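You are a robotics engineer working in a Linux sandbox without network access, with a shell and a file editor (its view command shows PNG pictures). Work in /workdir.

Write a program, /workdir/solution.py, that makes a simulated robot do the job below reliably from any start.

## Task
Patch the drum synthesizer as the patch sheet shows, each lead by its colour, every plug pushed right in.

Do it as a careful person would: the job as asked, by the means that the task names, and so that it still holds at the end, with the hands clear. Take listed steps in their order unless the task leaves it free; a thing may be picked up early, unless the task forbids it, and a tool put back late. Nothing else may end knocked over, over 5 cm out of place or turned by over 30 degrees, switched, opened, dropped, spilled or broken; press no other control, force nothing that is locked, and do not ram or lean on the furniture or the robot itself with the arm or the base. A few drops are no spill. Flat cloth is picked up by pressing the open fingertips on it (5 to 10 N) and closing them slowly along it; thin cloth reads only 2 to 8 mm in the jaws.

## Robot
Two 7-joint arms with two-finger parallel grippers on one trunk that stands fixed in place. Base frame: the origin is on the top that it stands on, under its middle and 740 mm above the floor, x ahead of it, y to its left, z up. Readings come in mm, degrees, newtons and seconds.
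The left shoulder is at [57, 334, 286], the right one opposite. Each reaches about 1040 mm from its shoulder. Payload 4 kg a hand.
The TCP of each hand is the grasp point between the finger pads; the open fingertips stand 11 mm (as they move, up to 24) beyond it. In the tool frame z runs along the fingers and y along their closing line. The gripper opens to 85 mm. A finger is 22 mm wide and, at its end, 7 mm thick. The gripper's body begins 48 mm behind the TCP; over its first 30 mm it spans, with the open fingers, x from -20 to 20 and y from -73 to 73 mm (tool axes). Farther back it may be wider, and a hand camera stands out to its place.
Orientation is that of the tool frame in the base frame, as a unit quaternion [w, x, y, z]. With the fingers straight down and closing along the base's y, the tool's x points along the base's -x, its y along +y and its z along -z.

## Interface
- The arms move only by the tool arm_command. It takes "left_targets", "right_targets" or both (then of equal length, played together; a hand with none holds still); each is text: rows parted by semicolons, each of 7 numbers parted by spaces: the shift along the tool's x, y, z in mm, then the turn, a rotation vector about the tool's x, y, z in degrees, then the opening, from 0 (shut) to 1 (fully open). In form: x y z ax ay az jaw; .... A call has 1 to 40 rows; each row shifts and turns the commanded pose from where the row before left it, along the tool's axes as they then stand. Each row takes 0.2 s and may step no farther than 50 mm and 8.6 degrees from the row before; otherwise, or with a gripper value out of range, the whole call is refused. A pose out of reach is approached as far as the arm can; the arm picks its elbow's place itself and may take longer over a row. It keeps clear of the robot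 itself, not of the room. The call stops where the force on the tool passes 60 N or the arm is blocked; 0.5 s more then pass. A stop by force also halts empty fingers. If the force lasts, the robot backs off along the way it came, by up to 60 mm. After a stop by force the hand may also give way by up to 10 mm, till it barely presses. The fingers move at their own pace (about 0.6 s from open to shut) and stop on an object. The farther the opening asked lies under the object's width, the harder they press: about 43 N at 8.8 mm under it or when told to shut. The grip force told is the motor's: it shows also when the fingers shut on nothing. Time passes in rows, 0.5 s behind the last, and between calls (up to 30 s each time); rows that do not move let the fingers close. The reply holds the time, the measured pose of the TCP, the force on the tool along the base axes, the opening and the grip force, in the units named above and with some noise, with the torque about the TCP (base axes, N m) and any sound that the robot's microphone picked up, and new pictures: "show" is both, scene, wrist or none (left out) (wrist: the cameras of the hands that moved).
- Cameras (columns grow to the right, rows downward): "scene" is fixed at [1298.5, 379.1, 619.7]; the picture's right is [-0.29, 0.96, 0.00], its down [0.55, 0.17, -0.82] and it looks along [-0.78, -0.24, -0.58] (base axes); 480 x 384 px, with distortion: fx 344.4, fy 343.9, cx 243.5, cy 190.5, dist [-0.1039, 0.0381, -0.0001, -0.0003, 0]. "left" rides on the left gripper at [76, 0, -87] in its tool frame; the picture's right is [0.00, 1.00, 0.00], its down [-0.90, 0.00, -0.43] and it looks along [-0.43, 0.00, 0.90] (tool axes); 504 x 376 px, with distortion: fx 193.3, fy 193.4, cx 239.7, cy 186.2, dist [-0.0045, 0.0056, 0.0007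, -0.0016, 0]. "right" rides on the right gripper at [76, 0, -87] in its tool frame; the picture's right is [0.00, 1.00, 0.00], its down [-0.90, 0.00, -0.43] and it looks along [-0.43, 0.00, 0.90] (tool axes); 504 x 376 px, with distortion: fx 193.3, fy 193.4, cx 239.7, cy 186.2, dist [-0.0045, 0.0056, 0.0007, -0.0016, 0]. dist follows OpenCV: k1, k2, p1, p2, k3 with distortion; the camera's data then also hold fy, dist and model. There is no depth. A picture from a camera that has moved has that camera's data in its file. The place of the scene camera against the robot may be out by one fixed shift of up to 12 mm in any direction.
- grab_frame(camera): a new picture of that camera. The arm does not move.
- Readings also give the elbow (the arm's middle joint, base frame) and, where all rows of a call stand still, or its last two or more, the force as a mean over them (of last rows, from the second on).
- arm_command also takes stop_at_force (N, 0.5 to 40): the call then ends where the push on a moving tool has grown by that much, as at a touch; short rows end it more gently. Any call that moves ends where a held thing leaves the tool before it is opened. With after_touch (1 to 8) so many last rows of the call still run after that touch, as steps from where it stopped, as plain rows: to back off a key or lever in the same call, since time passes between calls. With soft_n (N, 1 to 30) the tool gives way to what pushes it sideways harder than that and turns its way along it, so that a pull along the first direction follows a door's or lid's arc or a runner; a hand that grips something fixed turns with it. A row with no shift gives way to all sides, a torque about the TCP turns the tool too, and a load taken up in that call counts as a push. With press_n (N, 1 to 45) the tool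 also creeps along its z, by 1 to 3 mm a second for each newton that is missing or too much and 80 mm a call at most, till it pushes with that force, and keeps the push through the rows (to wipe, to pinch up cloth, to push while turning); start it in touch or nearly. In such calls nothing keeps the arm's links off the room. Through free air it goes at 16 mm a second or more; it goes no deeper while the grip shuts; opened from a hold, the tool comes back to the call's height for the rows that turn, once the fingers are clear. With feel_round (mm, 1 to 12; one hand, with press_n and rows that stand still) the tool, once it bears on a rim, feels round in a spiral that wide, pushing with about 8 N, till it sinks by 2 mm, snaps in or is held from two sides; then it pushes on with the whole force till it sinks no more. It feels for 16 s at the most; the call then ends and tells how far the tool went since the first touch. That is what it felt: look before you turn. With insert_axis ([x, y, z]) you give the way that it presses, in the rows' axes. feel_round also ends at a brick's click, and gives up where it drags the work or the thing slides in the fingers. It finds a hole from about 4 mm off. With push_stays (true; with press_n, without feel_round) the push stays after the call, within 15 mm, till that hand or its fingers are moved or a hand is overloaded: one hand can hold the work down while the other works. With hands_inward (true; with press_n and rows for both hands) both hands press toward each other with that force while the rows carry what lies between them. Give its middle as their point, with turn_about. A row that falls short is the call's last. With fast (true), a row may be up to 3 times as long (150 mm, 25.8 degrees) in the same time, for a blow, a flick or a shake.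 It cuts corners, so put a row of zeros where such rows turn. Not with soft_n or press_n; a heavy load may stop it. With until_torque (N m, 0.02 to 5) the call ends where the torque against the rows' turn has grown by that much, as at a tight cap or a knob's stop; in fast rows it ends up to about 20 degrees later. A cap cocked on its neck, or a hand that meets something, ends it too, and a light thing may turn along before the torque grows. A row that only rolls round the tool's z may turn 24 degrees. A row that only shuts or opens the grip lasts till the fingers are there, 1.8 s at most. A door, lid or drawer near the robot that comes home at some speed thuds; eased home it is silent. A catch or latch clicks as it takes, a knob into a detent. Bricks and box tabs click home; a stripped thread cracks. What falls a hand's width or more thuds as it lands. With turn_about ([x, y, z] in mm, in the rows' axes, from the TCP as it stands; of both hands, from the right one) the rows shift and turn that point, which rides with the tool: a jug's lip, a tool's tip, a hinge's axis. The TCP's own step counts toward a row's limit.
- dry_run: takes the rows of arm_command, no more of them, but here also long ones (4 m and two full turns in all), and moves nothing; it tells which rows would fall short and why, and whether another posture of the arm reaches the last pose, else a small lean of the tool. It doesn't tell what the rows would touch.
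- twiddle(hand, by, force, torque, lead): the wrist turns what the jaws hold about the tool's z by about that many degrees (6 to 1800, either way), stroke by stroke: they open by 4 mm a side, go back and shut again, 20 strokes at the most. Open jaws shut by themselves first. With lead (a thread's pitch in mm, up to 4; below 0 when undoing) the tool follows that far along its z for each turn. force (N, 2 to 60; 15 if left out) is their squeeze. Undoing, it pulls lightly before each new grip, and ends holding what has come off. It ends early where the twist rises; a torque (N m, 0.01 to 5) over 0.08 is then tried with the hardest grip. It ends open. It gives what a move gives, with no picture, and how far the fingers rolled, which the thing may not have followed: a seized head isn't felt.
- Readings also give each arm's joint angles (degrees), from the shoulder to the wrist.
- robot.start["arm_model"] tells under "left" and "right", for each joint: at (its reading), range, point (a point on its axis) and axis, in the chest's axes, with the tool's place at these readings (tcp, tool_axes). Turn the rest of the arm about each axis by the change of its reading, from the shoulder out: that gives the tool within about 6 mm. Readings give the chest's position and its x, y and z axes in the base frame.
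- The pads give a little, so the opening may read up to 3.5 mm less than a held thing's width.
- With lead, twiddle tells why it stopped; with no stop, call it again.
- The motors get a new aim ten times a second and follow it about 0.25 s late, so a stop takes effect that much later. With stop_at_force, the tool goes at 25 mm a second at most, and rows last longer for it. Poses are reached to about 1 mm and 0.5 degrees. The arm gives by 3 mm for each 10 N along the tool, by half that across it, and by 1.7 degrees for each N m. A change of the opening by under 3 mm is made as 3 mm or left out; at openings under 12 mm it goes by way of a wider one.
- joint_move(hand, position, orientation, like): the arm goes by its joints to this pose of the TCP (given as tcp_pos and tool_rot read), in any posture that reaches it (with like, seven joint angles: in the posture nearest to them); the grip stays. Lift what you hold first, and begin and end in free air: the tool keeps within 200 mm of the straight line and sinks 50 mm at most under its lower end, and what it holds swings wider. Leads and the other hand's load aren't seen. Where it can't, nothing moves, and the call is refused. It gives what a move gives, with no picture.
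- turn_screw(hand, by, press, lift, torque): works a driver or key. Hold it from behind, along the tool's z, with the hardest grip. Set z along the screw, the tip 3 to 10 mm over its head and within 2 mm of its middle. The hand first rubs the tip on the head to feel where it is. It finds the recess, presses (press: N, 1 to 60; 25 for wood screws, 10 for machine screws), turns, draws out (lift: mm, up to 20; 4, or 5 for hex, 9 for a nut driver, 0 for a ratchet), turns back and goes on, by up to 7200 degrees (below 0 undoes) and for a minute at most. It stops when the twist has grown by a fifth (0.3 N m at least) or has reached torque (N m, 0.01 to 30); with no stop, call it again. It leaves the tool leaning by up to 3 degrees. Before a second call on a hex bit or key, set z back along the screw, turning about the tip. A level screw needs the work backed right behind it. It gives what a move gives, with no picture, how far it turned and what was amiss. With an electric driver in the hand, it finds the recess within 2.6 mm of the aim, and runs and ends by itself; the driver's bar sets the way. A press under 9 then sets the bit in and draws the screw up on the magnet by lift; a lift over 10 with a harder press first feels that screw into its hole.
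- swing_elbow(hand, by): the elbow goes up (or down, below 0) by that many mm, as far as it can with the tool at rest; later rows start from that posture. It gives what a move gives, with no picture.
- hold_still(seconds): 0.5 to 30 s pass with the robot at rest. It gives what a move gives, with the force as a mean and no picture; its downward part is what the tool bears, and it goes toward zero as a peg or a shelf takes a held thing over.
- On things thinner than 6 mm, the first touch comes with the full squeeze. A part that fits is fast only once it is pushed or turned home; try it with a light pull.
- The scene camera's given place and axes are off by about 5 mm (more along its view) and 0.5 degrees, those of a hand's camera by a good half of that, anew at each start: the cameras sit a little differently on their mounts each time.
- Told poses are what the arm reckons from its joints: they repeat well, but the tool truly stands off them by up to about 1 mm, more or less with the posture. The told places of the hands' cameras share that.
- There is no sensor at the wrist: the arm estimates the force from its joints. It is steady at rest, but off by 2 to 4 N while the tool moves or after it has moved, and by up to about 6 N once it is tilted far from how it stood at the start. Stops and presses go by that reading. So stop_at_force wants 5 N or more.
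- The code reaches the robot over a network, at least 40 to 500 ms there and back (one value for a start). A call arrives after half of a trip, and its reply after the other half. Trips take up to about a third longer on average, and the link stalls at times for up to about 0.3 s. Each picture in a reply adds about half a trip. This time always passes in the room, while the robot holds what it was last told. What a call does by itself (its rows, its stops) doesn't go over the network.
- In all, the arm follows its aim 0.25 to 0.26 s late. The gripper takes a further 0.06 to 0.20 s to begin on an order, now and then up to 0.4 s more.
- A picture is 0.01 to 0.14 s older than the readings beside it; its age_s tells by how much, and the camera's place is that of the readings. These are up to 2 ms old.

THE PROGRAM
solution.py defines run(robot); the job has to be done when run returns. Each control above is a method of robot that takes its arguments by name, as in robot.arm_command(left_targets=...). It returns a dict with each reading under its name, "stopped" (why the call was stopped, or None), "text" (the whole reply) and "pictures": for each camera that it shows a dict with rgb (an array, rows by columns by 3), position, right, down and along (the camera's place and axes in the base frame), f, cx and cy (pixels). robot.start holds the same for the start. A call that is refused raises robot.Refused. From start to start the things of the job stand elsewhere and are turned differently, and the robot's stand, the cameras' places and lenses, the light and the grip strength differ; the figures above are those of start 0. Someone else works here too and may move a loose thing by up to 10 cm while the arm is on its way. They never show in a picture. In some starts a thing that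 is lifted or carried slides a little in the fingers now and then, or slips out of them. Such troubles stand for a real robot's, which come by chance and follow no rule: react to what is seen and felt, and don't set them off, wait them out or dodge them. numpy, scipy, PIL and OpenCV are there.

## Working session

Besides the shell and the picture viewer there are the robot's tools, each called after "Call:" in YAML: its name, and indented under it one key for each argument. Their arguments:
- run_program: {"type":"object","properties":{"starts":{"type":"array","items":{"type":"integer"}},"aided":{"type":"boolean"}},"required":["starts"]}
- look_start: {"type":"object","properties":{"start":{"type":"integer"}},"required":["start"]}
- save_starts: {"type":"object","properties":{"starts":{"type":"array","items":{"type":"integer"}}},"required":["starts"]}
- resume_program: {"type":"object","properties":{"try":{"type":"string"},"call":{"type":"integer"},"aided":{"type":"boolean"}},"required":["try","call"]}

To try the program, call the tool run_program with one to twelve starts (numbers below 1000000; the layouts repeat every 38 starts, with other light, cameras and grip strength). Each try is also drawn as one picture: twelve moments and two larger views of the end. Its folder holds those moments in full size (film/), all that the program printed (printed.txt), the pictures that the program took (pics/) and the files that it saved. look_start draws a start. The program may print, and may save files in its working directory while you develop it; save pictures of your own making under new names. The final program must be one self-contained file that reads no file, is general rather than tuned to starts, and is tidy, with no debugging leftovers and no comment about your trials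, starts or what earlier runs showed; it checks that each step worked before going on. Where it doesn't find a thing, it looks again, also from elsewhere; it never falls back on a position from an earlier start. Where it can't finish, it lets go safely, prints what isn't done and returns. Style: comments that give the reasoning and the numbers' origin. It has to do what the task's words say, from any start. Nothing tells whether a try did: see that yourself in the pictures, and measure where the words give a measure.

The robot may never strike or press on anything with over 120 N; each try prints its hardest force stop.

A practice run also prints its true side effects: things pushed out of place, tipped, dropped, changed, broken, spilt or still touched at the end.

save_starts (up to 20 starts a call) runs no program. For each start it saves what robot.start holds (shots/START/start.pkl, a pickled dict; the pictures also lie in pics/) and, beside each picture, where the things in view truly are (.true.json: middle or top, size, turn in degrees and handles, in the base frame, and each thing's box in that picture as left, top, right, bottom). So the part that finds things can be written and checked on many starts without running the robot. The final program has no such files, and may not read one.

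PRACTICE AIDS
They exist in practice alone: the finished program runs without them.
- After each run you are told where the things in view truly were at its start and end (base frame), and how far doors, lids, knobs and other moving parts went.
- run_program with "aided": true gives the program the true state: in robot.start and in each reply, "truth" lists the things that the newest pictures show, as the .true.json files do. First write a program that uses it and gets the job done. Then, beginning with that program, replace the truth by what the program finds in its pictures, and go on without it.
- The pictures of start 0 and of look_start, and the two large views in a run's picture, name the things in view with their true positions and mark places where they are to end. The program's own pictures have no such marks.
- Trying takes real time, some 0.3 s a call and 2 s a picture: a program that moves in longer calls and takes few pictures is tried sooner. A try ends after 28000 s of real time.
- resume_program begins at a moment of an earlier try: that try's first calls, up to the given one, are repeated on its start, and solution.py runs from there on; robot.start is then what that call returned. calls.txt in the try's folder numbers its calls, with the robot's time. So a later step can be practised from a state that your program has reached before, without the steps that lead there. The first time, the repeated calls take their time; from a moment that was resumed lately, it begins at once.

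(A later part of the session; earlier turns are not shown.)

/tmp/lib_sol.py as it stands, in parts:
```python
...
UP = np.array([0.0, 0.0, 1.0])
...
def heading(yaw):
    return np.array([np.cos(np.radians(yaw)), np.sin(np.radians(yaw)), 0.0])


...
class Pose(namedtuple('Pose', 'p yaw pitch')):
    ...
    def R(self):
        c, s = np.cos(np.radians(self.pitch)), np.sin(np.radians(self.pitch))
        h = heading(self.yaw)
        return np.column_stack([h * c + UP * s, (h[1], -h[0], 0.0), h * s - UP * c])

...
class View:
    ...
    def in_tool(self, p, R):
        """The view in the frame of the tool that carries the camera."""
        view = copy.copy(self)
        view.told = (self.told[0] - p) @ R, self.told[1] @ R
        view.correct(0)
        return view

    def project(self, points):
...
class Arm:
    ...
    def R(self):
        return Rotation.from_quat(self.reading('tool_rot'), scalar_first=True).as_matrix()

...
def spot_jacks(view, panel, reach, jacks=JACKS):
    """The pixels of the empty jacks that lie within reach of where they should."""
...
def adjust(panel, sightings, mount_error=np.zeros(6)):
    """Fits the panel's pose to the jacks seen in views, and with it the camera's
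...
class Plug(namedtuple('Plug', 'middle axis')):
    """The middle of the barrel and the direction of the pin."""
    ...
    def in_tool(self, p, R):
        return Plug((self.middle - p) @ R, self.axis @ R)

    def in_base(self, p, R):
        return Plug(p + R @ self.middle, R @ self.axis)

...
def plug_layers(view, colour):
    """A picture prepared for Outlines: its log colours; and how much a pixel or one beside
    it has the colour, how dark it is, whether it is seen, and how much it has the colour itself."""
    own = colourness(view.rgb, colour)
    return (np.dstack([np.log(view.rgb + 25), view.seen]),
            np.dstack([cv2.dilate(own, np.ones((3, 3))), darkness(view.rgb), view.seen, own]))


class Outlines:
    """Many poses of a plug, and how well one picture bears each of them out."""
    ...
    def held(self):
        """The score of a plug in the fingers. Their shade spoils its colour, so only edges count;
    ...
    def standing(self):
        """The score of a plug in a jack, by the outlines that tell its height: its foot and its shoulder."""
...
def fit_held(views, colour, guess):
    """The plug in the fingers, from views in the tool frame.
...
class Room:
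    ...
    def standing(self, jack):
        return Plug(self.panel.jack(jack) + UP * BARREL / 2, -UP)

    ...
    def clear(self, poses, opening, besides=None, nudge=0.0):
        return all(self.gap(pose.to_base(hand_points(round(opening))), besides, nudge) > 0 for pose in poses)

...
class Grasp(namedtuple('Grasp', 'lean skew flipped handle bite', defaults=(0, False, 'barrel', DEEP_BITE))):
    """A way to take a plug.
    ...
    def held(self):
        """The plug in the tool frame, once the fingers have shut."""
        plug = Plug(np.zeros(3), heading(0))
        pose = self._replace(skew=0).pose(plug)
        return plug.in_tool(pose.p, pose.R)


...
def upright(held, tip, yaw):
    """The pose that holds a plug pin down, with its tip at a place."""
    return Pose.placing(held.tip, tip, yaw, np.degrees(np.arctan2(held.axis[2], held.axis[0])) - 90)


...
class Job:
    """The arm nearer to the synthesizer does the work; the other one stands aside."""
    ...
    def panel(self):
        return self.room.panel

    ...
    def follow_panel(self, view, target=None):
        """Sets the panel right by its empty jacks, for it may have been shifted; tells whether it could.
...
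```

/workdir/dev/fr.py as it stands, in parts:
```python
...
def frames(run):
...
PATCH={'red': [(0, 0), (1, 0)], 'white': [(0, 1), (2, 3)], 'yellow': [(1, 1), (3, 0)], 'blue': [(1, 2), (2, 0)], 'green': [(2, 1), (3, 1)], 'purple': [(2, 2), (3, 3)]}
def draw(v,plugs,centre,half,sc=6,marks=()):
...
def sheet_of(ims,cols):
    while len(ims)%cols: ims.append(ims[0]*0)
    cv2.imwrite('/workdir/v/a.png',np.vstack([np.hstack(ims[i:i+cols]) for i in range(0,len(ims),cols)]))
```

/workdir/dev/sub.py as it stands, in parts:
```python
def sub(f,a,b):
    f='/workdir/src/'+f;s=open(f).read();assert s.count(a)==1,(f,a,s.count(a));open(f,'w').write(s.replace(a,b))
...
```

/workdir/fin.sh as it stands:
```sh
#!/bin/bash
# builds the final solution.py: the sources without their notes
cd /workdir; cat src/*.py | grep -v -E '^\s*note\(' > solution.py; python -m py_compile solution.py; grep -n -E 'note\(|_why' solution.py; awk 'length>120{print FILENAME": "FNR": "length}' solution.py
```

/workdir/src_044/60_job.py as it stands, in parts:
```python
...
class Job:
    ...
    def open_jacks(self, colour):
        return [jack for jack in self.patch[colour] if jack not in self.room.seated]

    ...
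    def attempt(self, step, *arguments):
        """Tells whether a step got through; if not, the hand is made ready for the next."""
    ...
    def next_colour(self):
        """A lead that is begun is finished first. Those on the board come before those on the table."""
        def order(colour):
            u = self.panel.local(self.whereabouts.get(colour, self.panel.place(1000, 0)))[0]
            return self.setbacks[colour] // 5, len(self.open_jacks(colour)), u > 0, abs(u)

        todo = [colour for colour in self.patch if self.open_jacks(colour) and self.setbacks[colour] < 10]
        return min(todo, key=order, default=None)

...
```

View /workdir/v/a.png

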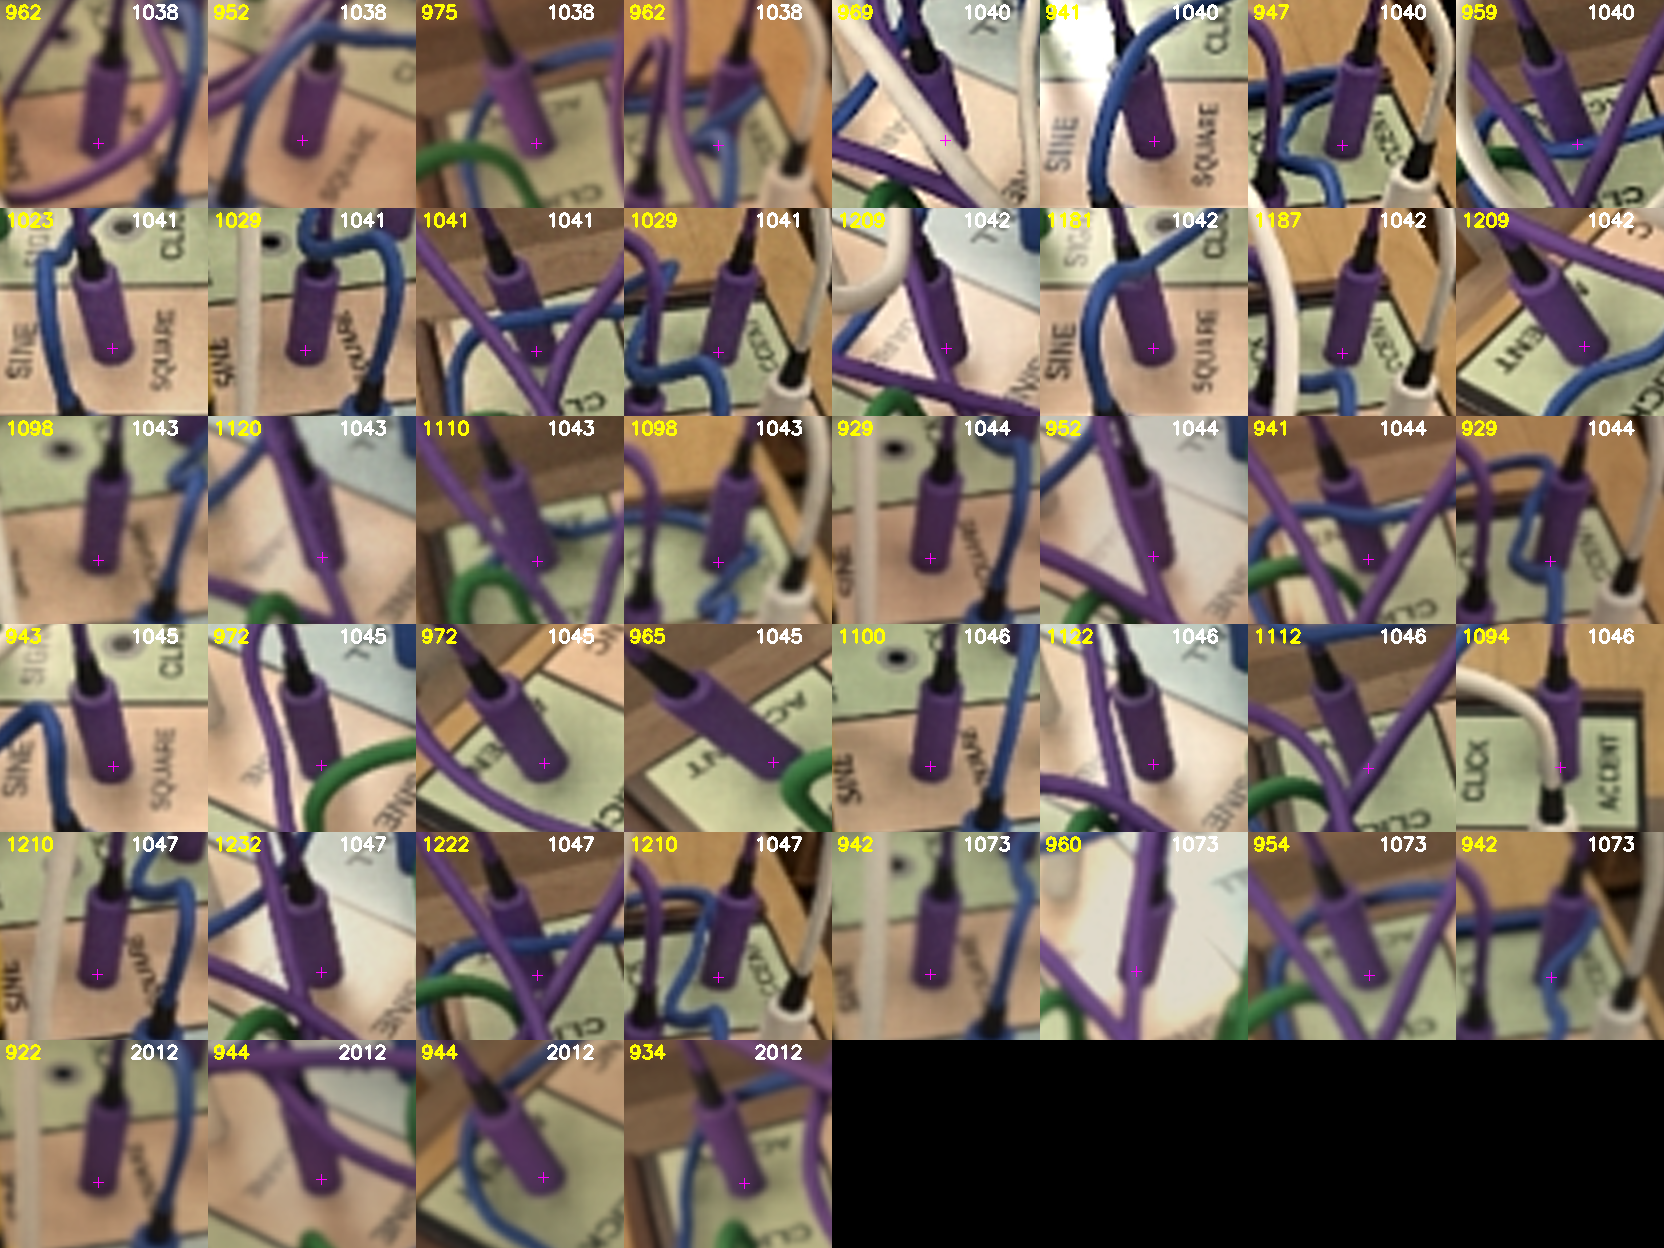

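View /workdir/runs/044_start1039/film.png

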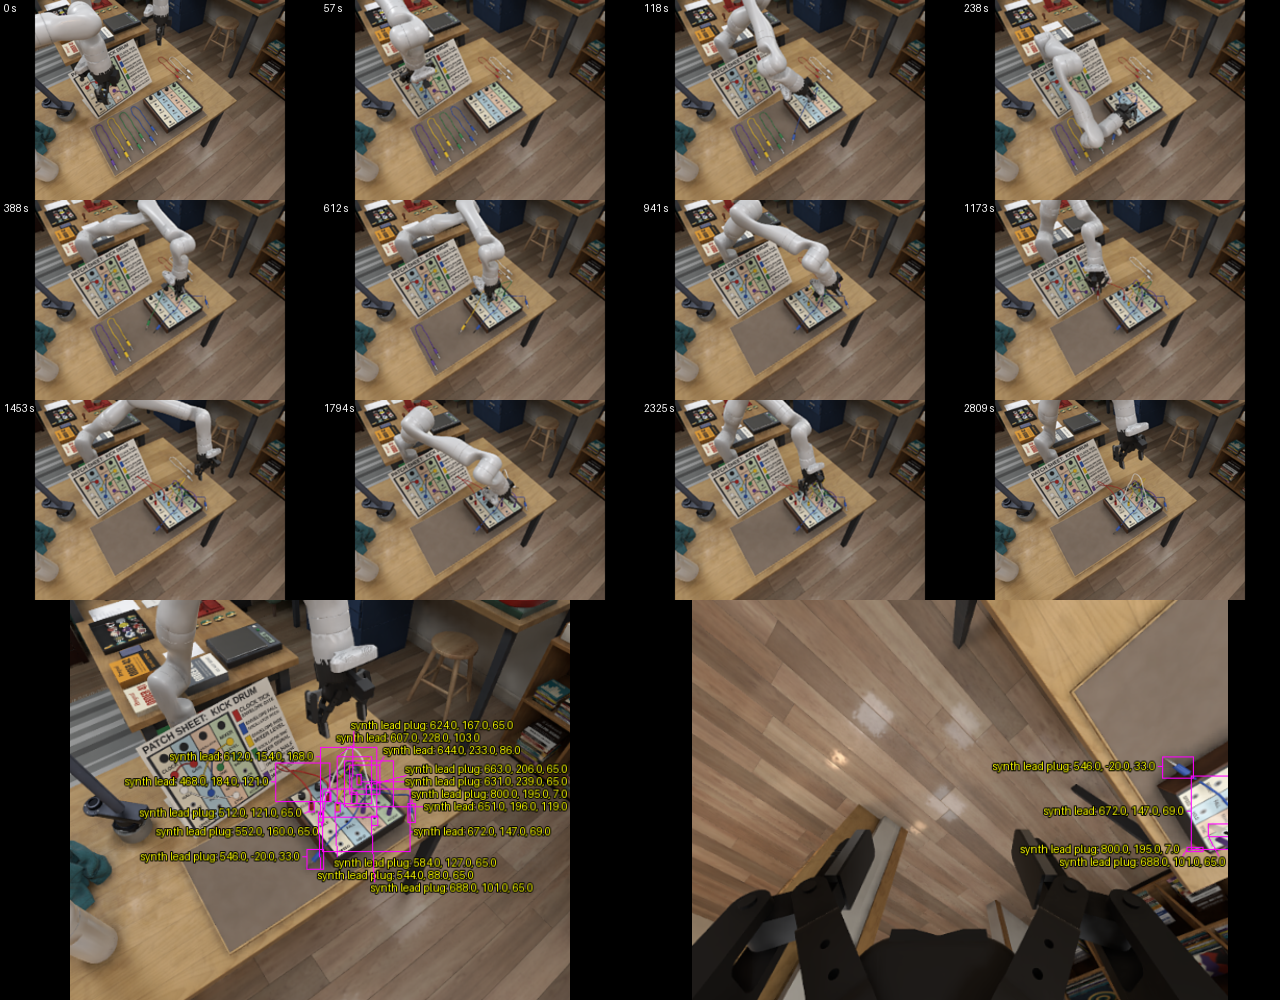

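```bash
cd /workdir/dev; cat > t_q.py <<'E'
from fr import *
ims=[]
for run in ('044_start1043','044_start1044','044_start1047'):
    G,view,room,C=frames(run);j=Job.__new__(Job);j.room=room;room.seated={k:c for c,J in PATCH.items() for k in J}
    V=[view(i) for i in G[-4:]]
    any(map(j.follow_panel,V));rises=np.arange(-1,6.1,1)
    S=[(v,k) for v in V if (k:=spot_jacks(v,room.panel,4))];room.panel=adjust(room.panel,S)[0]
    jack=(2,2);pl=Plug(room.standing(jack).middle+np.outer(rises,UP),np.tile(-UP,(len(rises),1)))
    for v in V:
        print(run,v.call,(Outlines(v,plug_layers(v,'purple'),pl).standing()*100).round())
        c=v.project(room.standing(jack).middle);im=draw(v,[],room.standing(jack).middle,22,8)
        for z,col in ((0,(0,255,0)),(4,(0,0,255))):
            for a in range(0,360,12):
                p=room.panel.jack(jack)+UP*z+heading(a)*7
                if heading(a)@(v.position-p)>0: cv2.circle(im,tuple(int(x) for x in (v.project(p)-c+22)*8),1,col,-1)
        ims.append(im)
sheet_of(ims,4)
E
python t_q.py; awk '$2>70 && $2<345' ../runs/044_start1039/calls.txt | awk '{printf "%s:%s:%s ",$1,$2,substr($4,1,3)}' | fold -w 200
```

```text
044_start1043 1092 [48. 53. 59. 63. 56. 46. 35. 31.]
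044_start1043 1098 [74. 85. 97. 98. 86. 65. 44. 32.]
044_start1043 1110 [50. 55. 60. 62. 56. 47. 39. 33.]
044_start1043 1120 [69. 78. 81. 81. 75. 64. 53. 46.]
044_start1044 922 [52. 73. 73. 72. 76. 76. 53. 37.]
044_start1044 929 [ 93. 113. 116. 113. 108.  87.  64.  48.]
044_start1044 941 [53. 60. 68. 67. 60. 52. 46. 44.]
044_start1044 952 [75. 88. 87. 82. 68. 56. 47. 43.]
044_start1047 1203 [58. 64. 72. 73. 65. 55. 50. 45.]
044_start1047 1210 [ 99. 114. 111. 109. 101.  79.  59.  46.]
044_start1047 1222 [60. 70. 75. 71. 62. 54. 48. 46.]
044_start1047 1232 [ 86. 103.  96.  86.  81.  71.  64.  57.]
43:73.7:dry 44:74.7:arm 45:76.2:arm 46:77.6:arm 47:79.1:arm 48:80.6:arm 49:82.0:arm 50:83.1:arm 51:83.2:gra 52:87.5:dry 53:88.6:arm 54:89.9:arm 55:90.9:arm 56:91.1:gra 57:92.4:dry 58:93.4:arm 59:94.7:
arm 60:96.1:arm 61:97.4:arm 62:97.5:gra 63:99.3:dry 64:99.4:dry 65:100.5:arm 66:102.2:arm 67:103.8:arm 68:105.1:arm 69:105.3:gra 70:106.9:arm 71:108.8:arm 72:110.1:arm 73:111.6:arm 74:111.8:dry 75:111
.9:dry 76:117.9:arm 77:118.1:gra 78:119.7:arm 79:120.0:gra 80:121.4:dry 81:122.7:arm 82:128.7:arm 83:130.3:arm 84:147.6:arm 85:152.2:arm 86:152.4:dry 87:152.5:dry 88:154.6:arm 89:154.8:gra 90:156.4:ar
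m 91:156.5:gra 92:158.1:dry 93:159.8:arm 94:165.7:arm 95:167.2:arm 96:184.4:arm 97:188.6:arm 98:188.8:dry 99:189.0:dry 100:191.0:arm 101:191.2:gra 102:192.9:arm 103:193.1:gra 104:194.6:dry 105:195.9:a
rm 106:201.8:arm 107:203.5:arm 108:220.8:arm 109:225.0:arm 110:225.2:dry 111:225.3:dry 112:227.4:arm 113:227.6:gra 114:229.2:arm 115:229.4:gra 116:231.1:dry 117:232.3:arm 118:238.2:arm 119:239.9:arm 1
20:257.4:arm 121:261.5:arm 122:261.7:dry 123:261.9:dry 124:263.9:arm 125:264.1:gra 126:265.7:arm 127:265.9:gra 128:267.1:dry 129:268.4:arm 130:274.4:arm 131:276.0:arm 132:293.5:arm 133:297.6:arm 134:2
97.9:dry 135:299.0:arm 136:300.8:arm 137:302.7:arm 138:304.6:arm 139:306.4:arm 140:308.6:swi 141:310.5:arm 142:312.0:arm 143:314.0:swi 144:315.2:arm 145:318.1:arm 146:319.7:arm 147:321.7:arm 148:323.2
:arm 149:323.4:dry 150:325.4:arm 151:325.6:dry 152:326.8:arm 153:330.8:joi 154:330.9:dry 155:332.5:arm 156:334.0:arm 157:335.4:arm 158:336.9:arm 159:337.9:arm 160:338.1:gra 161:339.2:dry 162:340.3:arm
 163:341.5:arm 164:342.8:arm 165:343.8:arm 166:344.0:gra 
```

View /workdir/v/a.png

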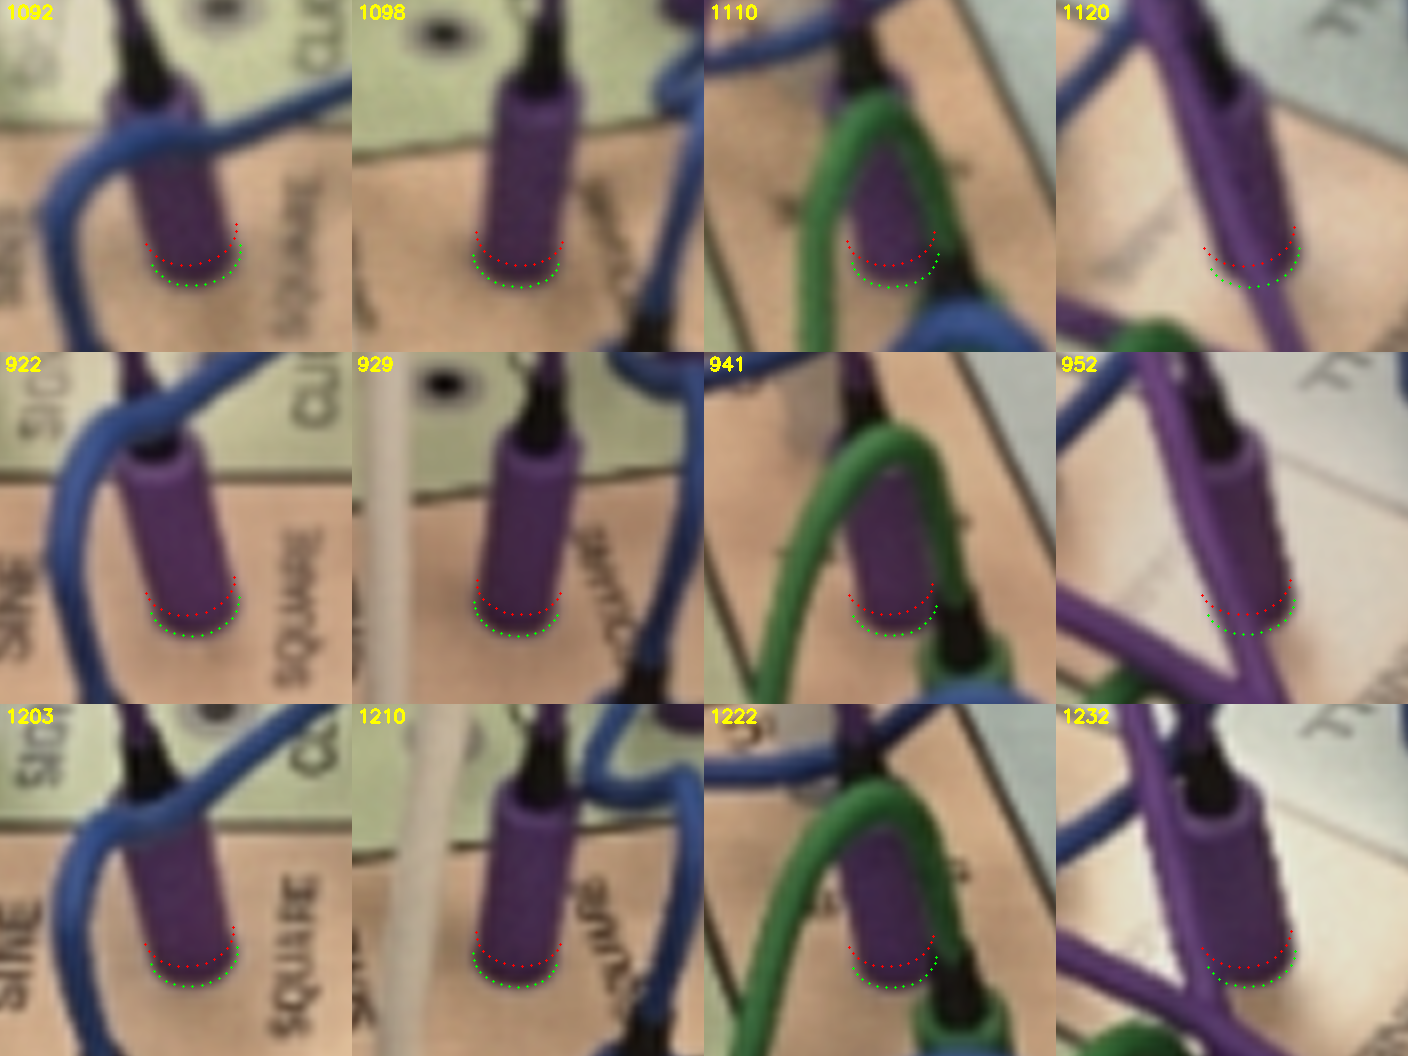

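```bash
cd /workdir/dev; cat > t_q.py <<'E'
from fr import *
run='044_start1039';ims=[]
G,view,room,C=frames(run);print(C,room.panel.jack((1,2)),room.panel.jack((2,0)),room.panel.jack((0,0)))
j=Job.__new__(Job);j.room=room;jack=(1,2);p0=room.panel
g=None
for a,b in ((77,79),(89,91),(101,103),(125,127)):
    V=[view(a,14),view(b,14)];pitch=np.degrees(np.arctan2(V[0].R[2,0],-V[0].R[2,2]))
    g=g or Grasp(min((63,58,53,48,44),key=lambda l:abs(l-90-pitch)),bite=6.5);T=[]
    for v in V:
        js=spot_jacks(v,room.panel,4);ok=j.follow_panel(v,jack);T.append(v.in_tool(v.p,v.R))
    h=fit_held(T,'blue',g.held())
    print(a,'pitch %.1f'%pitch,g.lean,len(js),ok,room.panel.jack(jack)-p0.jack(jack),'held',h.middle-g.held().middle,h.tip-g.held().tip,'%.1f'%(upright(h,UP,0).pitch-g.lean+90),'tip-jack',h.in_base(v.p,v.R).tip-room.panel.jack(jack))
    for t in T: ims.append(draw(t,[(h,(0,255,0)),(g.held(),(255,255,0))],h.middle+h.axis*12,46,4))
sheet_of(ims,4)
E
python t_q.py
```

```text
(array([1.1, 1. , 1. ], dtype=float32), array([-2.9,  1.1, -1.9,  0.1,  0.3,  0.3])) [616.2  95.3  61. ] [591.3 200.1  61. ] [511.7 121.3  61. ]
77 pitch -32.4 58 14 True [0.4 0.  0. ] held [ 0.5 -0.   0.6] [ 5.3 -0.4 -2.8] -7.8 tip-jack [-4.9 -4.3 39. ]
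89 pitch -38.9 58 14 True [0.1 0.5 0. ] held [ 1.9 -0.  -0.7] [ 20.   -0.4 -23.1] -38.3 tip-jack [-12.3 -22.1  47.1]
101 pitch -70.8 58 5 True [0.4 0.2 0. ] held [ 1.8  0.2 -0.4] [ 20.2   0.3 -23.7] -39.4 tip-jack [ 0.9  0.1 40.8]
125 pitch -70.5 58 4 True [0.8 0.4 0. ] held [0.7 0.4 0.4] [ 19.5   0.4 -24.2] -41.1 tip-jack [-0.3 -0.1 41.3]
```

View /workdir/v/a.png

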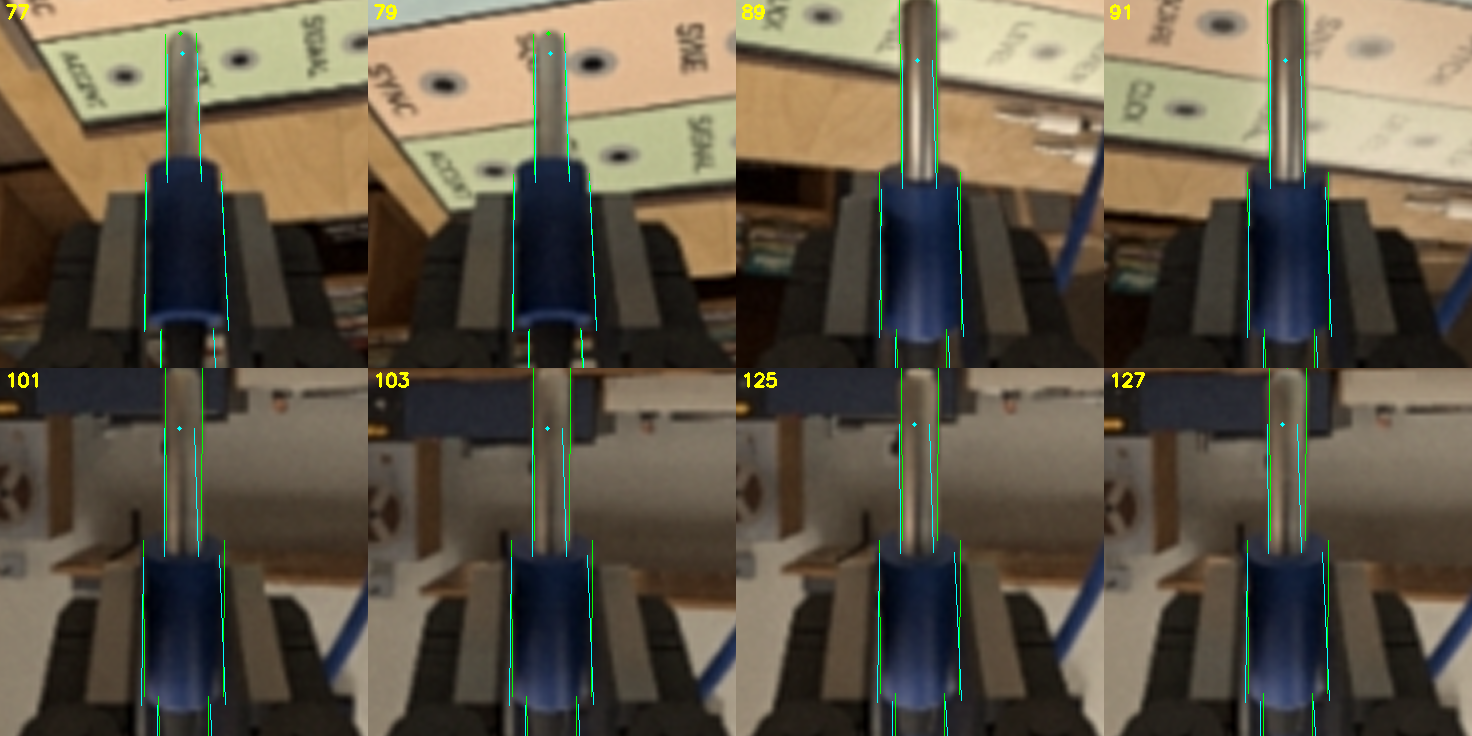

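```bash
cd /workdir/dev; python - <<'E'
from sub import *
sub('60_job.py','''        """A lead that is begun is finished first. Those on the board come before those on the table."""
''','''        """A lead that has been handled is finished first, for the others would pin it down where it
        lies across the panel. Those on the board come before those on the table."""
''')
sub('60_job.py',"""            return self.setbacks[colour] // 5, len(self.open_jacks(colour)), u > 0, abs(u)
""","""            return self.setbacks[colour] // 5, len(self.open_jacks(colour)), not self.setbacks[colour], u > 0, abs(u)
""")
E
cat > /tmp/lim_blue.py <<'E'
def _work(j):
    j.setbacks['blue']=1
    while (c:=j.next_colour())=='blue':
        b=len(j.room.seated);j.attempt(j.plug_one,c)
        if len(j.room.seated)>b: j.tried.clear()
        else: j.setbacks[c]+=1
    print('BLUE',j.room.seated,j.home,dict(j.setbacks),c);raise SystemExit
Job.work=_work
E
python mock.py | tail -1; cd ..; ./b.sh dev/rec.py /tmp/lim_blue.py
```

```text
12 1074.0444295018915 []
```

Call:
resume_program:
  try: "044_start1039"
  call: 153

```text
start 1039: the program ran to its end; ended at 821 s after 388 calls; force stops 0; side effects: none; picture: runs/045_start1039/film.png
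truly, at the start (base frame, mm): synth lead middle [513.0, 516.0, 3.0]; synth lead plug middle [612.0, 397.0, 7.0], turned 46.0 degrees; synth lead plug middle [605.0, 456.0, 7.0], turned 46.0 degrees; synth lead middle [436.0, 44.0, 14.0]; synth lead plug middle [532.0, -77.0, 18.0], turned 45.0 degrees; synth lead plug middle [527.0, -18.0, 18.0], turned 45.0 degrees; synth lead middle [329.0, -61.0, 14.0]; synth lead plug middle [426.0, -183.0, 18.0], turned 45.0 degrees; synth lead plug middle [420.0, -124.0, 18.0], turned 45.0 degrees; synth lead middle [383.0, -9.0, 14.0]; synth lead plug middle [479.0, -130.0, 18.0], turned 45.0 degrees; synth lead plug middle [474.0, -71.0, 18.0], turned 45.0 degrees; synth lead middle [592.0, 527.0, 3.0]; synth lead plug middle [685.0, 402.0, 7.0], turned 43.0 degrees; synth lead plug middle [682.0, 462.0, 7.0], turned 43.0 degrees; synth lead middle [276.0, -114.0, 14.0]
truly, at the end (base frame, mm): synth lead middle [513.0, 516.0, 3.0]; synth lead plug middle [612.0, 397.0, 7.0], turned 46.0 degrees; synth lead plug middle [605.0, 456.0, 7.0], turned 46.0 degrees; synth lead middle [536.0, 155.0, 83.0]; synth lead plug middle [564.0, -22.0, 34.0], turned -15.0 degrees; synth lead plug middle [591.0, 200.0, 65.0], turned -10.0 degrees; synth lead middle [329.0, -61.0, 14.0]; synth lead plug middle [426.0, -183.0, 18.0], turned 45.0 degrees; synth lead plug middle [420.0, -124.0, 18.0], turned 45.0 degrees; synth lead middle [383.0, -9.0, 14.0]; synth lead plug middle [479.0, -130.0, 18.0], turned 45.0 degrees; synth lead plug middle [474.0, -71.0, 18.0], turned 45.0 degrees; synth lead middle [592.0, 527.0, 3.0]; synth lead plug middle [685.0, 402.0, 7.0], turned 43.0 degrees; synth lead plug middle [682.0, 462.0, 7.0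], turned 43.0 degrees; synth lead middle [276.0, -114.0, 14.0]
4 troubles; Setback at 574 s: no loose blue plug is in sight. / Setback at 656 s: no loose blue plug is in sight. / Setback at 732 s: no loose blue plug is in sight. / Setback at 814 s: no loose blue plug is in sight. / BLUE {(2, 0): 'blue'} {(2, 0): np.float64(-0.5994565191706727)} {'blue': 5} green ; real 742 cpu 83
```

```bash
cd /workdir; cut -c1-210 runs/045_start1039/notes.txt | grep -v elbow | head -70; ls runs/045_start1039/pics/*.png | sed 's/.*\///' | tr '\n' ' '
```

```text
#3 332s rough 0.75 [610.4 144.2  61. ]
#24 362s panel 0.62 [511.6 121.4  61. ] 44.74 [-2.9  1.  -2.   0.1  0.3  0.2] 0.18
#51 398s stock {'red': [[266.0, -135.0], [303.0, -182.0]], 'white': [[321.0, -87.0], [361.0, -132.0]], 'yellow': [[-274.0, 146.0], [-237.0, 100.0]], 'blue': [[280.0, 133.0]], 'green': [[-162.0, 100.0], [-200.0,
#51 398s === step blue
#66 418s   seen blue [(5.3, ([279., 136.,   7.]), -25, 0, ([2.3, 2.4], dtype=float32))]
#68 418s   plan direct 0 Grasp(lean=58, skew=0, flipped=False, handle='barrel', bite=(6.308091529857085))
#73 425s take blue [278.5 135.8   7. ] [ 27.3 -96.2  -0.1] [-0.4 -0.9 -0. ] [2.3]
#76 430s   grip 13.70 34.0 5.80 [-0.3  0.6  0.8] [0.7 5.8 2.7]
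#79 431s   carry (2, 0) -125.00 190.00 0 []
#81 436s   follow 12 True [0.7 0.5] 0.01 0.27
#83 438s   follow 11 True [0.6 0.2] 0.00 0.09
#83 438s   held blue [ 4.8 -0.4  6.4] [17.2 -1.2 -5.3] -22.35
#88 454s   entry (2, 0) -54.35 [  3.9   3.  -18.9] [ 0.  -3.3  0. ] [0.5 3.1 0.8] 13.70  it sank and bears again, or is held from
#94 464s   stop (left hand): the force on the tool changed by as much [592.3 200.7 123.5] -139.04 -0.08 [-1.1  3.1  2.1] to [591.8 200.5 106.5]
#94 464s   touch 10.00 5 0 10.90 [-1.1  3.1  2.1]
#96 467s   press 10.10 8.20 [ 0.3 -0.8] [-16.8   7.3  45.7] 
#97 468s   boost -0.50 8.20 [-9.  4. 31.] heard: snap None
#106 492s   stop (left hand): the force on the tool changed by as much [591.6 200.6 112.9] -139.29 -0.17 [-0.8  1.8  2.2] to [591.8 200.5 106.5]
#106 492s   touch -0.60 10 12 10.90 [-0.8  1.8  2.2]
#110 497s === step blue
#176 574s   seen blue [(3.5, ([-60., 134.,  34.]), -13, -19, ([0.6, 1.2], dtype=float32))]
Setback at 574 s: no loose blue plug is in sight.
#176 574s TROUBLE blue no loose blue plug is in sight
#180 578s   unfold from [ 432.1 -102.8  399.4] [49.7 32.2  0.5 46.   0.3 94.6 -4. ]
#181 581s   unfolded [590.3 114.6 400. ] [ 11.6  27.4 -13.3  56.2   0.5  83.4  22.7]
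#181 581s === step blue
#247 656s   seen blue [(3.5, ([-60., 133.,  34.]), -9, -17, ([0.7, 1.2], dtype=float32))]
Setback at 656 s: no loose blue plug is in sight.
#247 656s TROUBLE blue no loose blue plug is in sight
#251 660s   unfold from [ 432.3 -103.8  398.9] [ 45.5  34.1 -10.1  43.2   6.7  97.   -7.3]
#252 663s   unfolded [590.4 114.9 400. ] [ 12.7  27.2 -10.8  56.2  -1.   83.4  23.7]
#252 663s === step blue
Setback at 732 s: no loose blue plug is in sight.
#312 732s TROUBLE blue no loose blue plug is in sight
#316 737s   unfold from [ 294.1 -126.1  399.4] [ 64.6  13.5  -3.5  77.4   8.9  70.5 -23.8]
#317 740s   unfolded [590.1 114.6 399.6] [ 12.3  26.8 -11.6  57.1  -0.6  82.5  23.2]
#317 740s === step blue
#383 814s   seen blue [(3.5, ([-60., 133.,  34.]), -11, -18, ([0.6, 1.1], dtype=float32))]
Setback at 814 s: no loose blue plug is in sight.
#383 814s TROUBLE blue no loose blue plug is in sight
#387 818s   unfold from [ 432.6 -102.5  399.7] [45.4 33.2 -9.8 44.6  6.3 95.8 -6.9]
#388 821s   unfolded [590.  114.4 399.8] [ 12.8  27.  -10.4  56.6  -1.6  83.1  24. ]
BLUE {(2, 0): 'blue'} {(2, 0): np.float64(-0.5994565191706727)} {'blue': 5} green
187_scene.png 195_left.png 202_left.png 209_left.png 218_left.png 228_left.png 238_left.png 248_left.png 254_left.png 261_left.png 270_left.png 272_left.png 308_left.png 313_left.png 320_left.png 327_left.png 333_left.png 341_left.png 351_left.png 357_left.png 363_left.png 370_left.png 382_left.png 387_left.png 394_left.png 401_left.png 407_left.png 414_left.png 425_left.png 431_left.png 437_left.png 443_left.png 456_left.png 461_left.png 467_left.png 474_left.png 480_left.png 488_left.png 498_left.png 504_left.png 510_left.png 523_left.png 528_left.png 534_left.png 541_left.png 547_left.png 555_left.png 565_left.png 571_left.png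 577_left.png 583_left.png 
```

```bash
cd /workdir; cp src_044/*.py src/; ./fin.sh; md5sum solution.py; python3 -c "import ast;ast.parse(open('solution.py').read());print('parses')"; wc -l solution.py; grep -nE "open\(|imwrite|imread|truth|pickle|np\.save|np\.load|DEV" solution.py | head
```

```text
e5bd6154fc85c633784d4bfbdb9af5b4  solution.py
parses
1988 solution.py
```

```bash
cd /workdir; md5sum solution.py; grep -n "^def run" solution.py
```

```text
e5bd6154fc85c633784d4bfbdb9af5b4  solution.py
1979:def run(robot):
```

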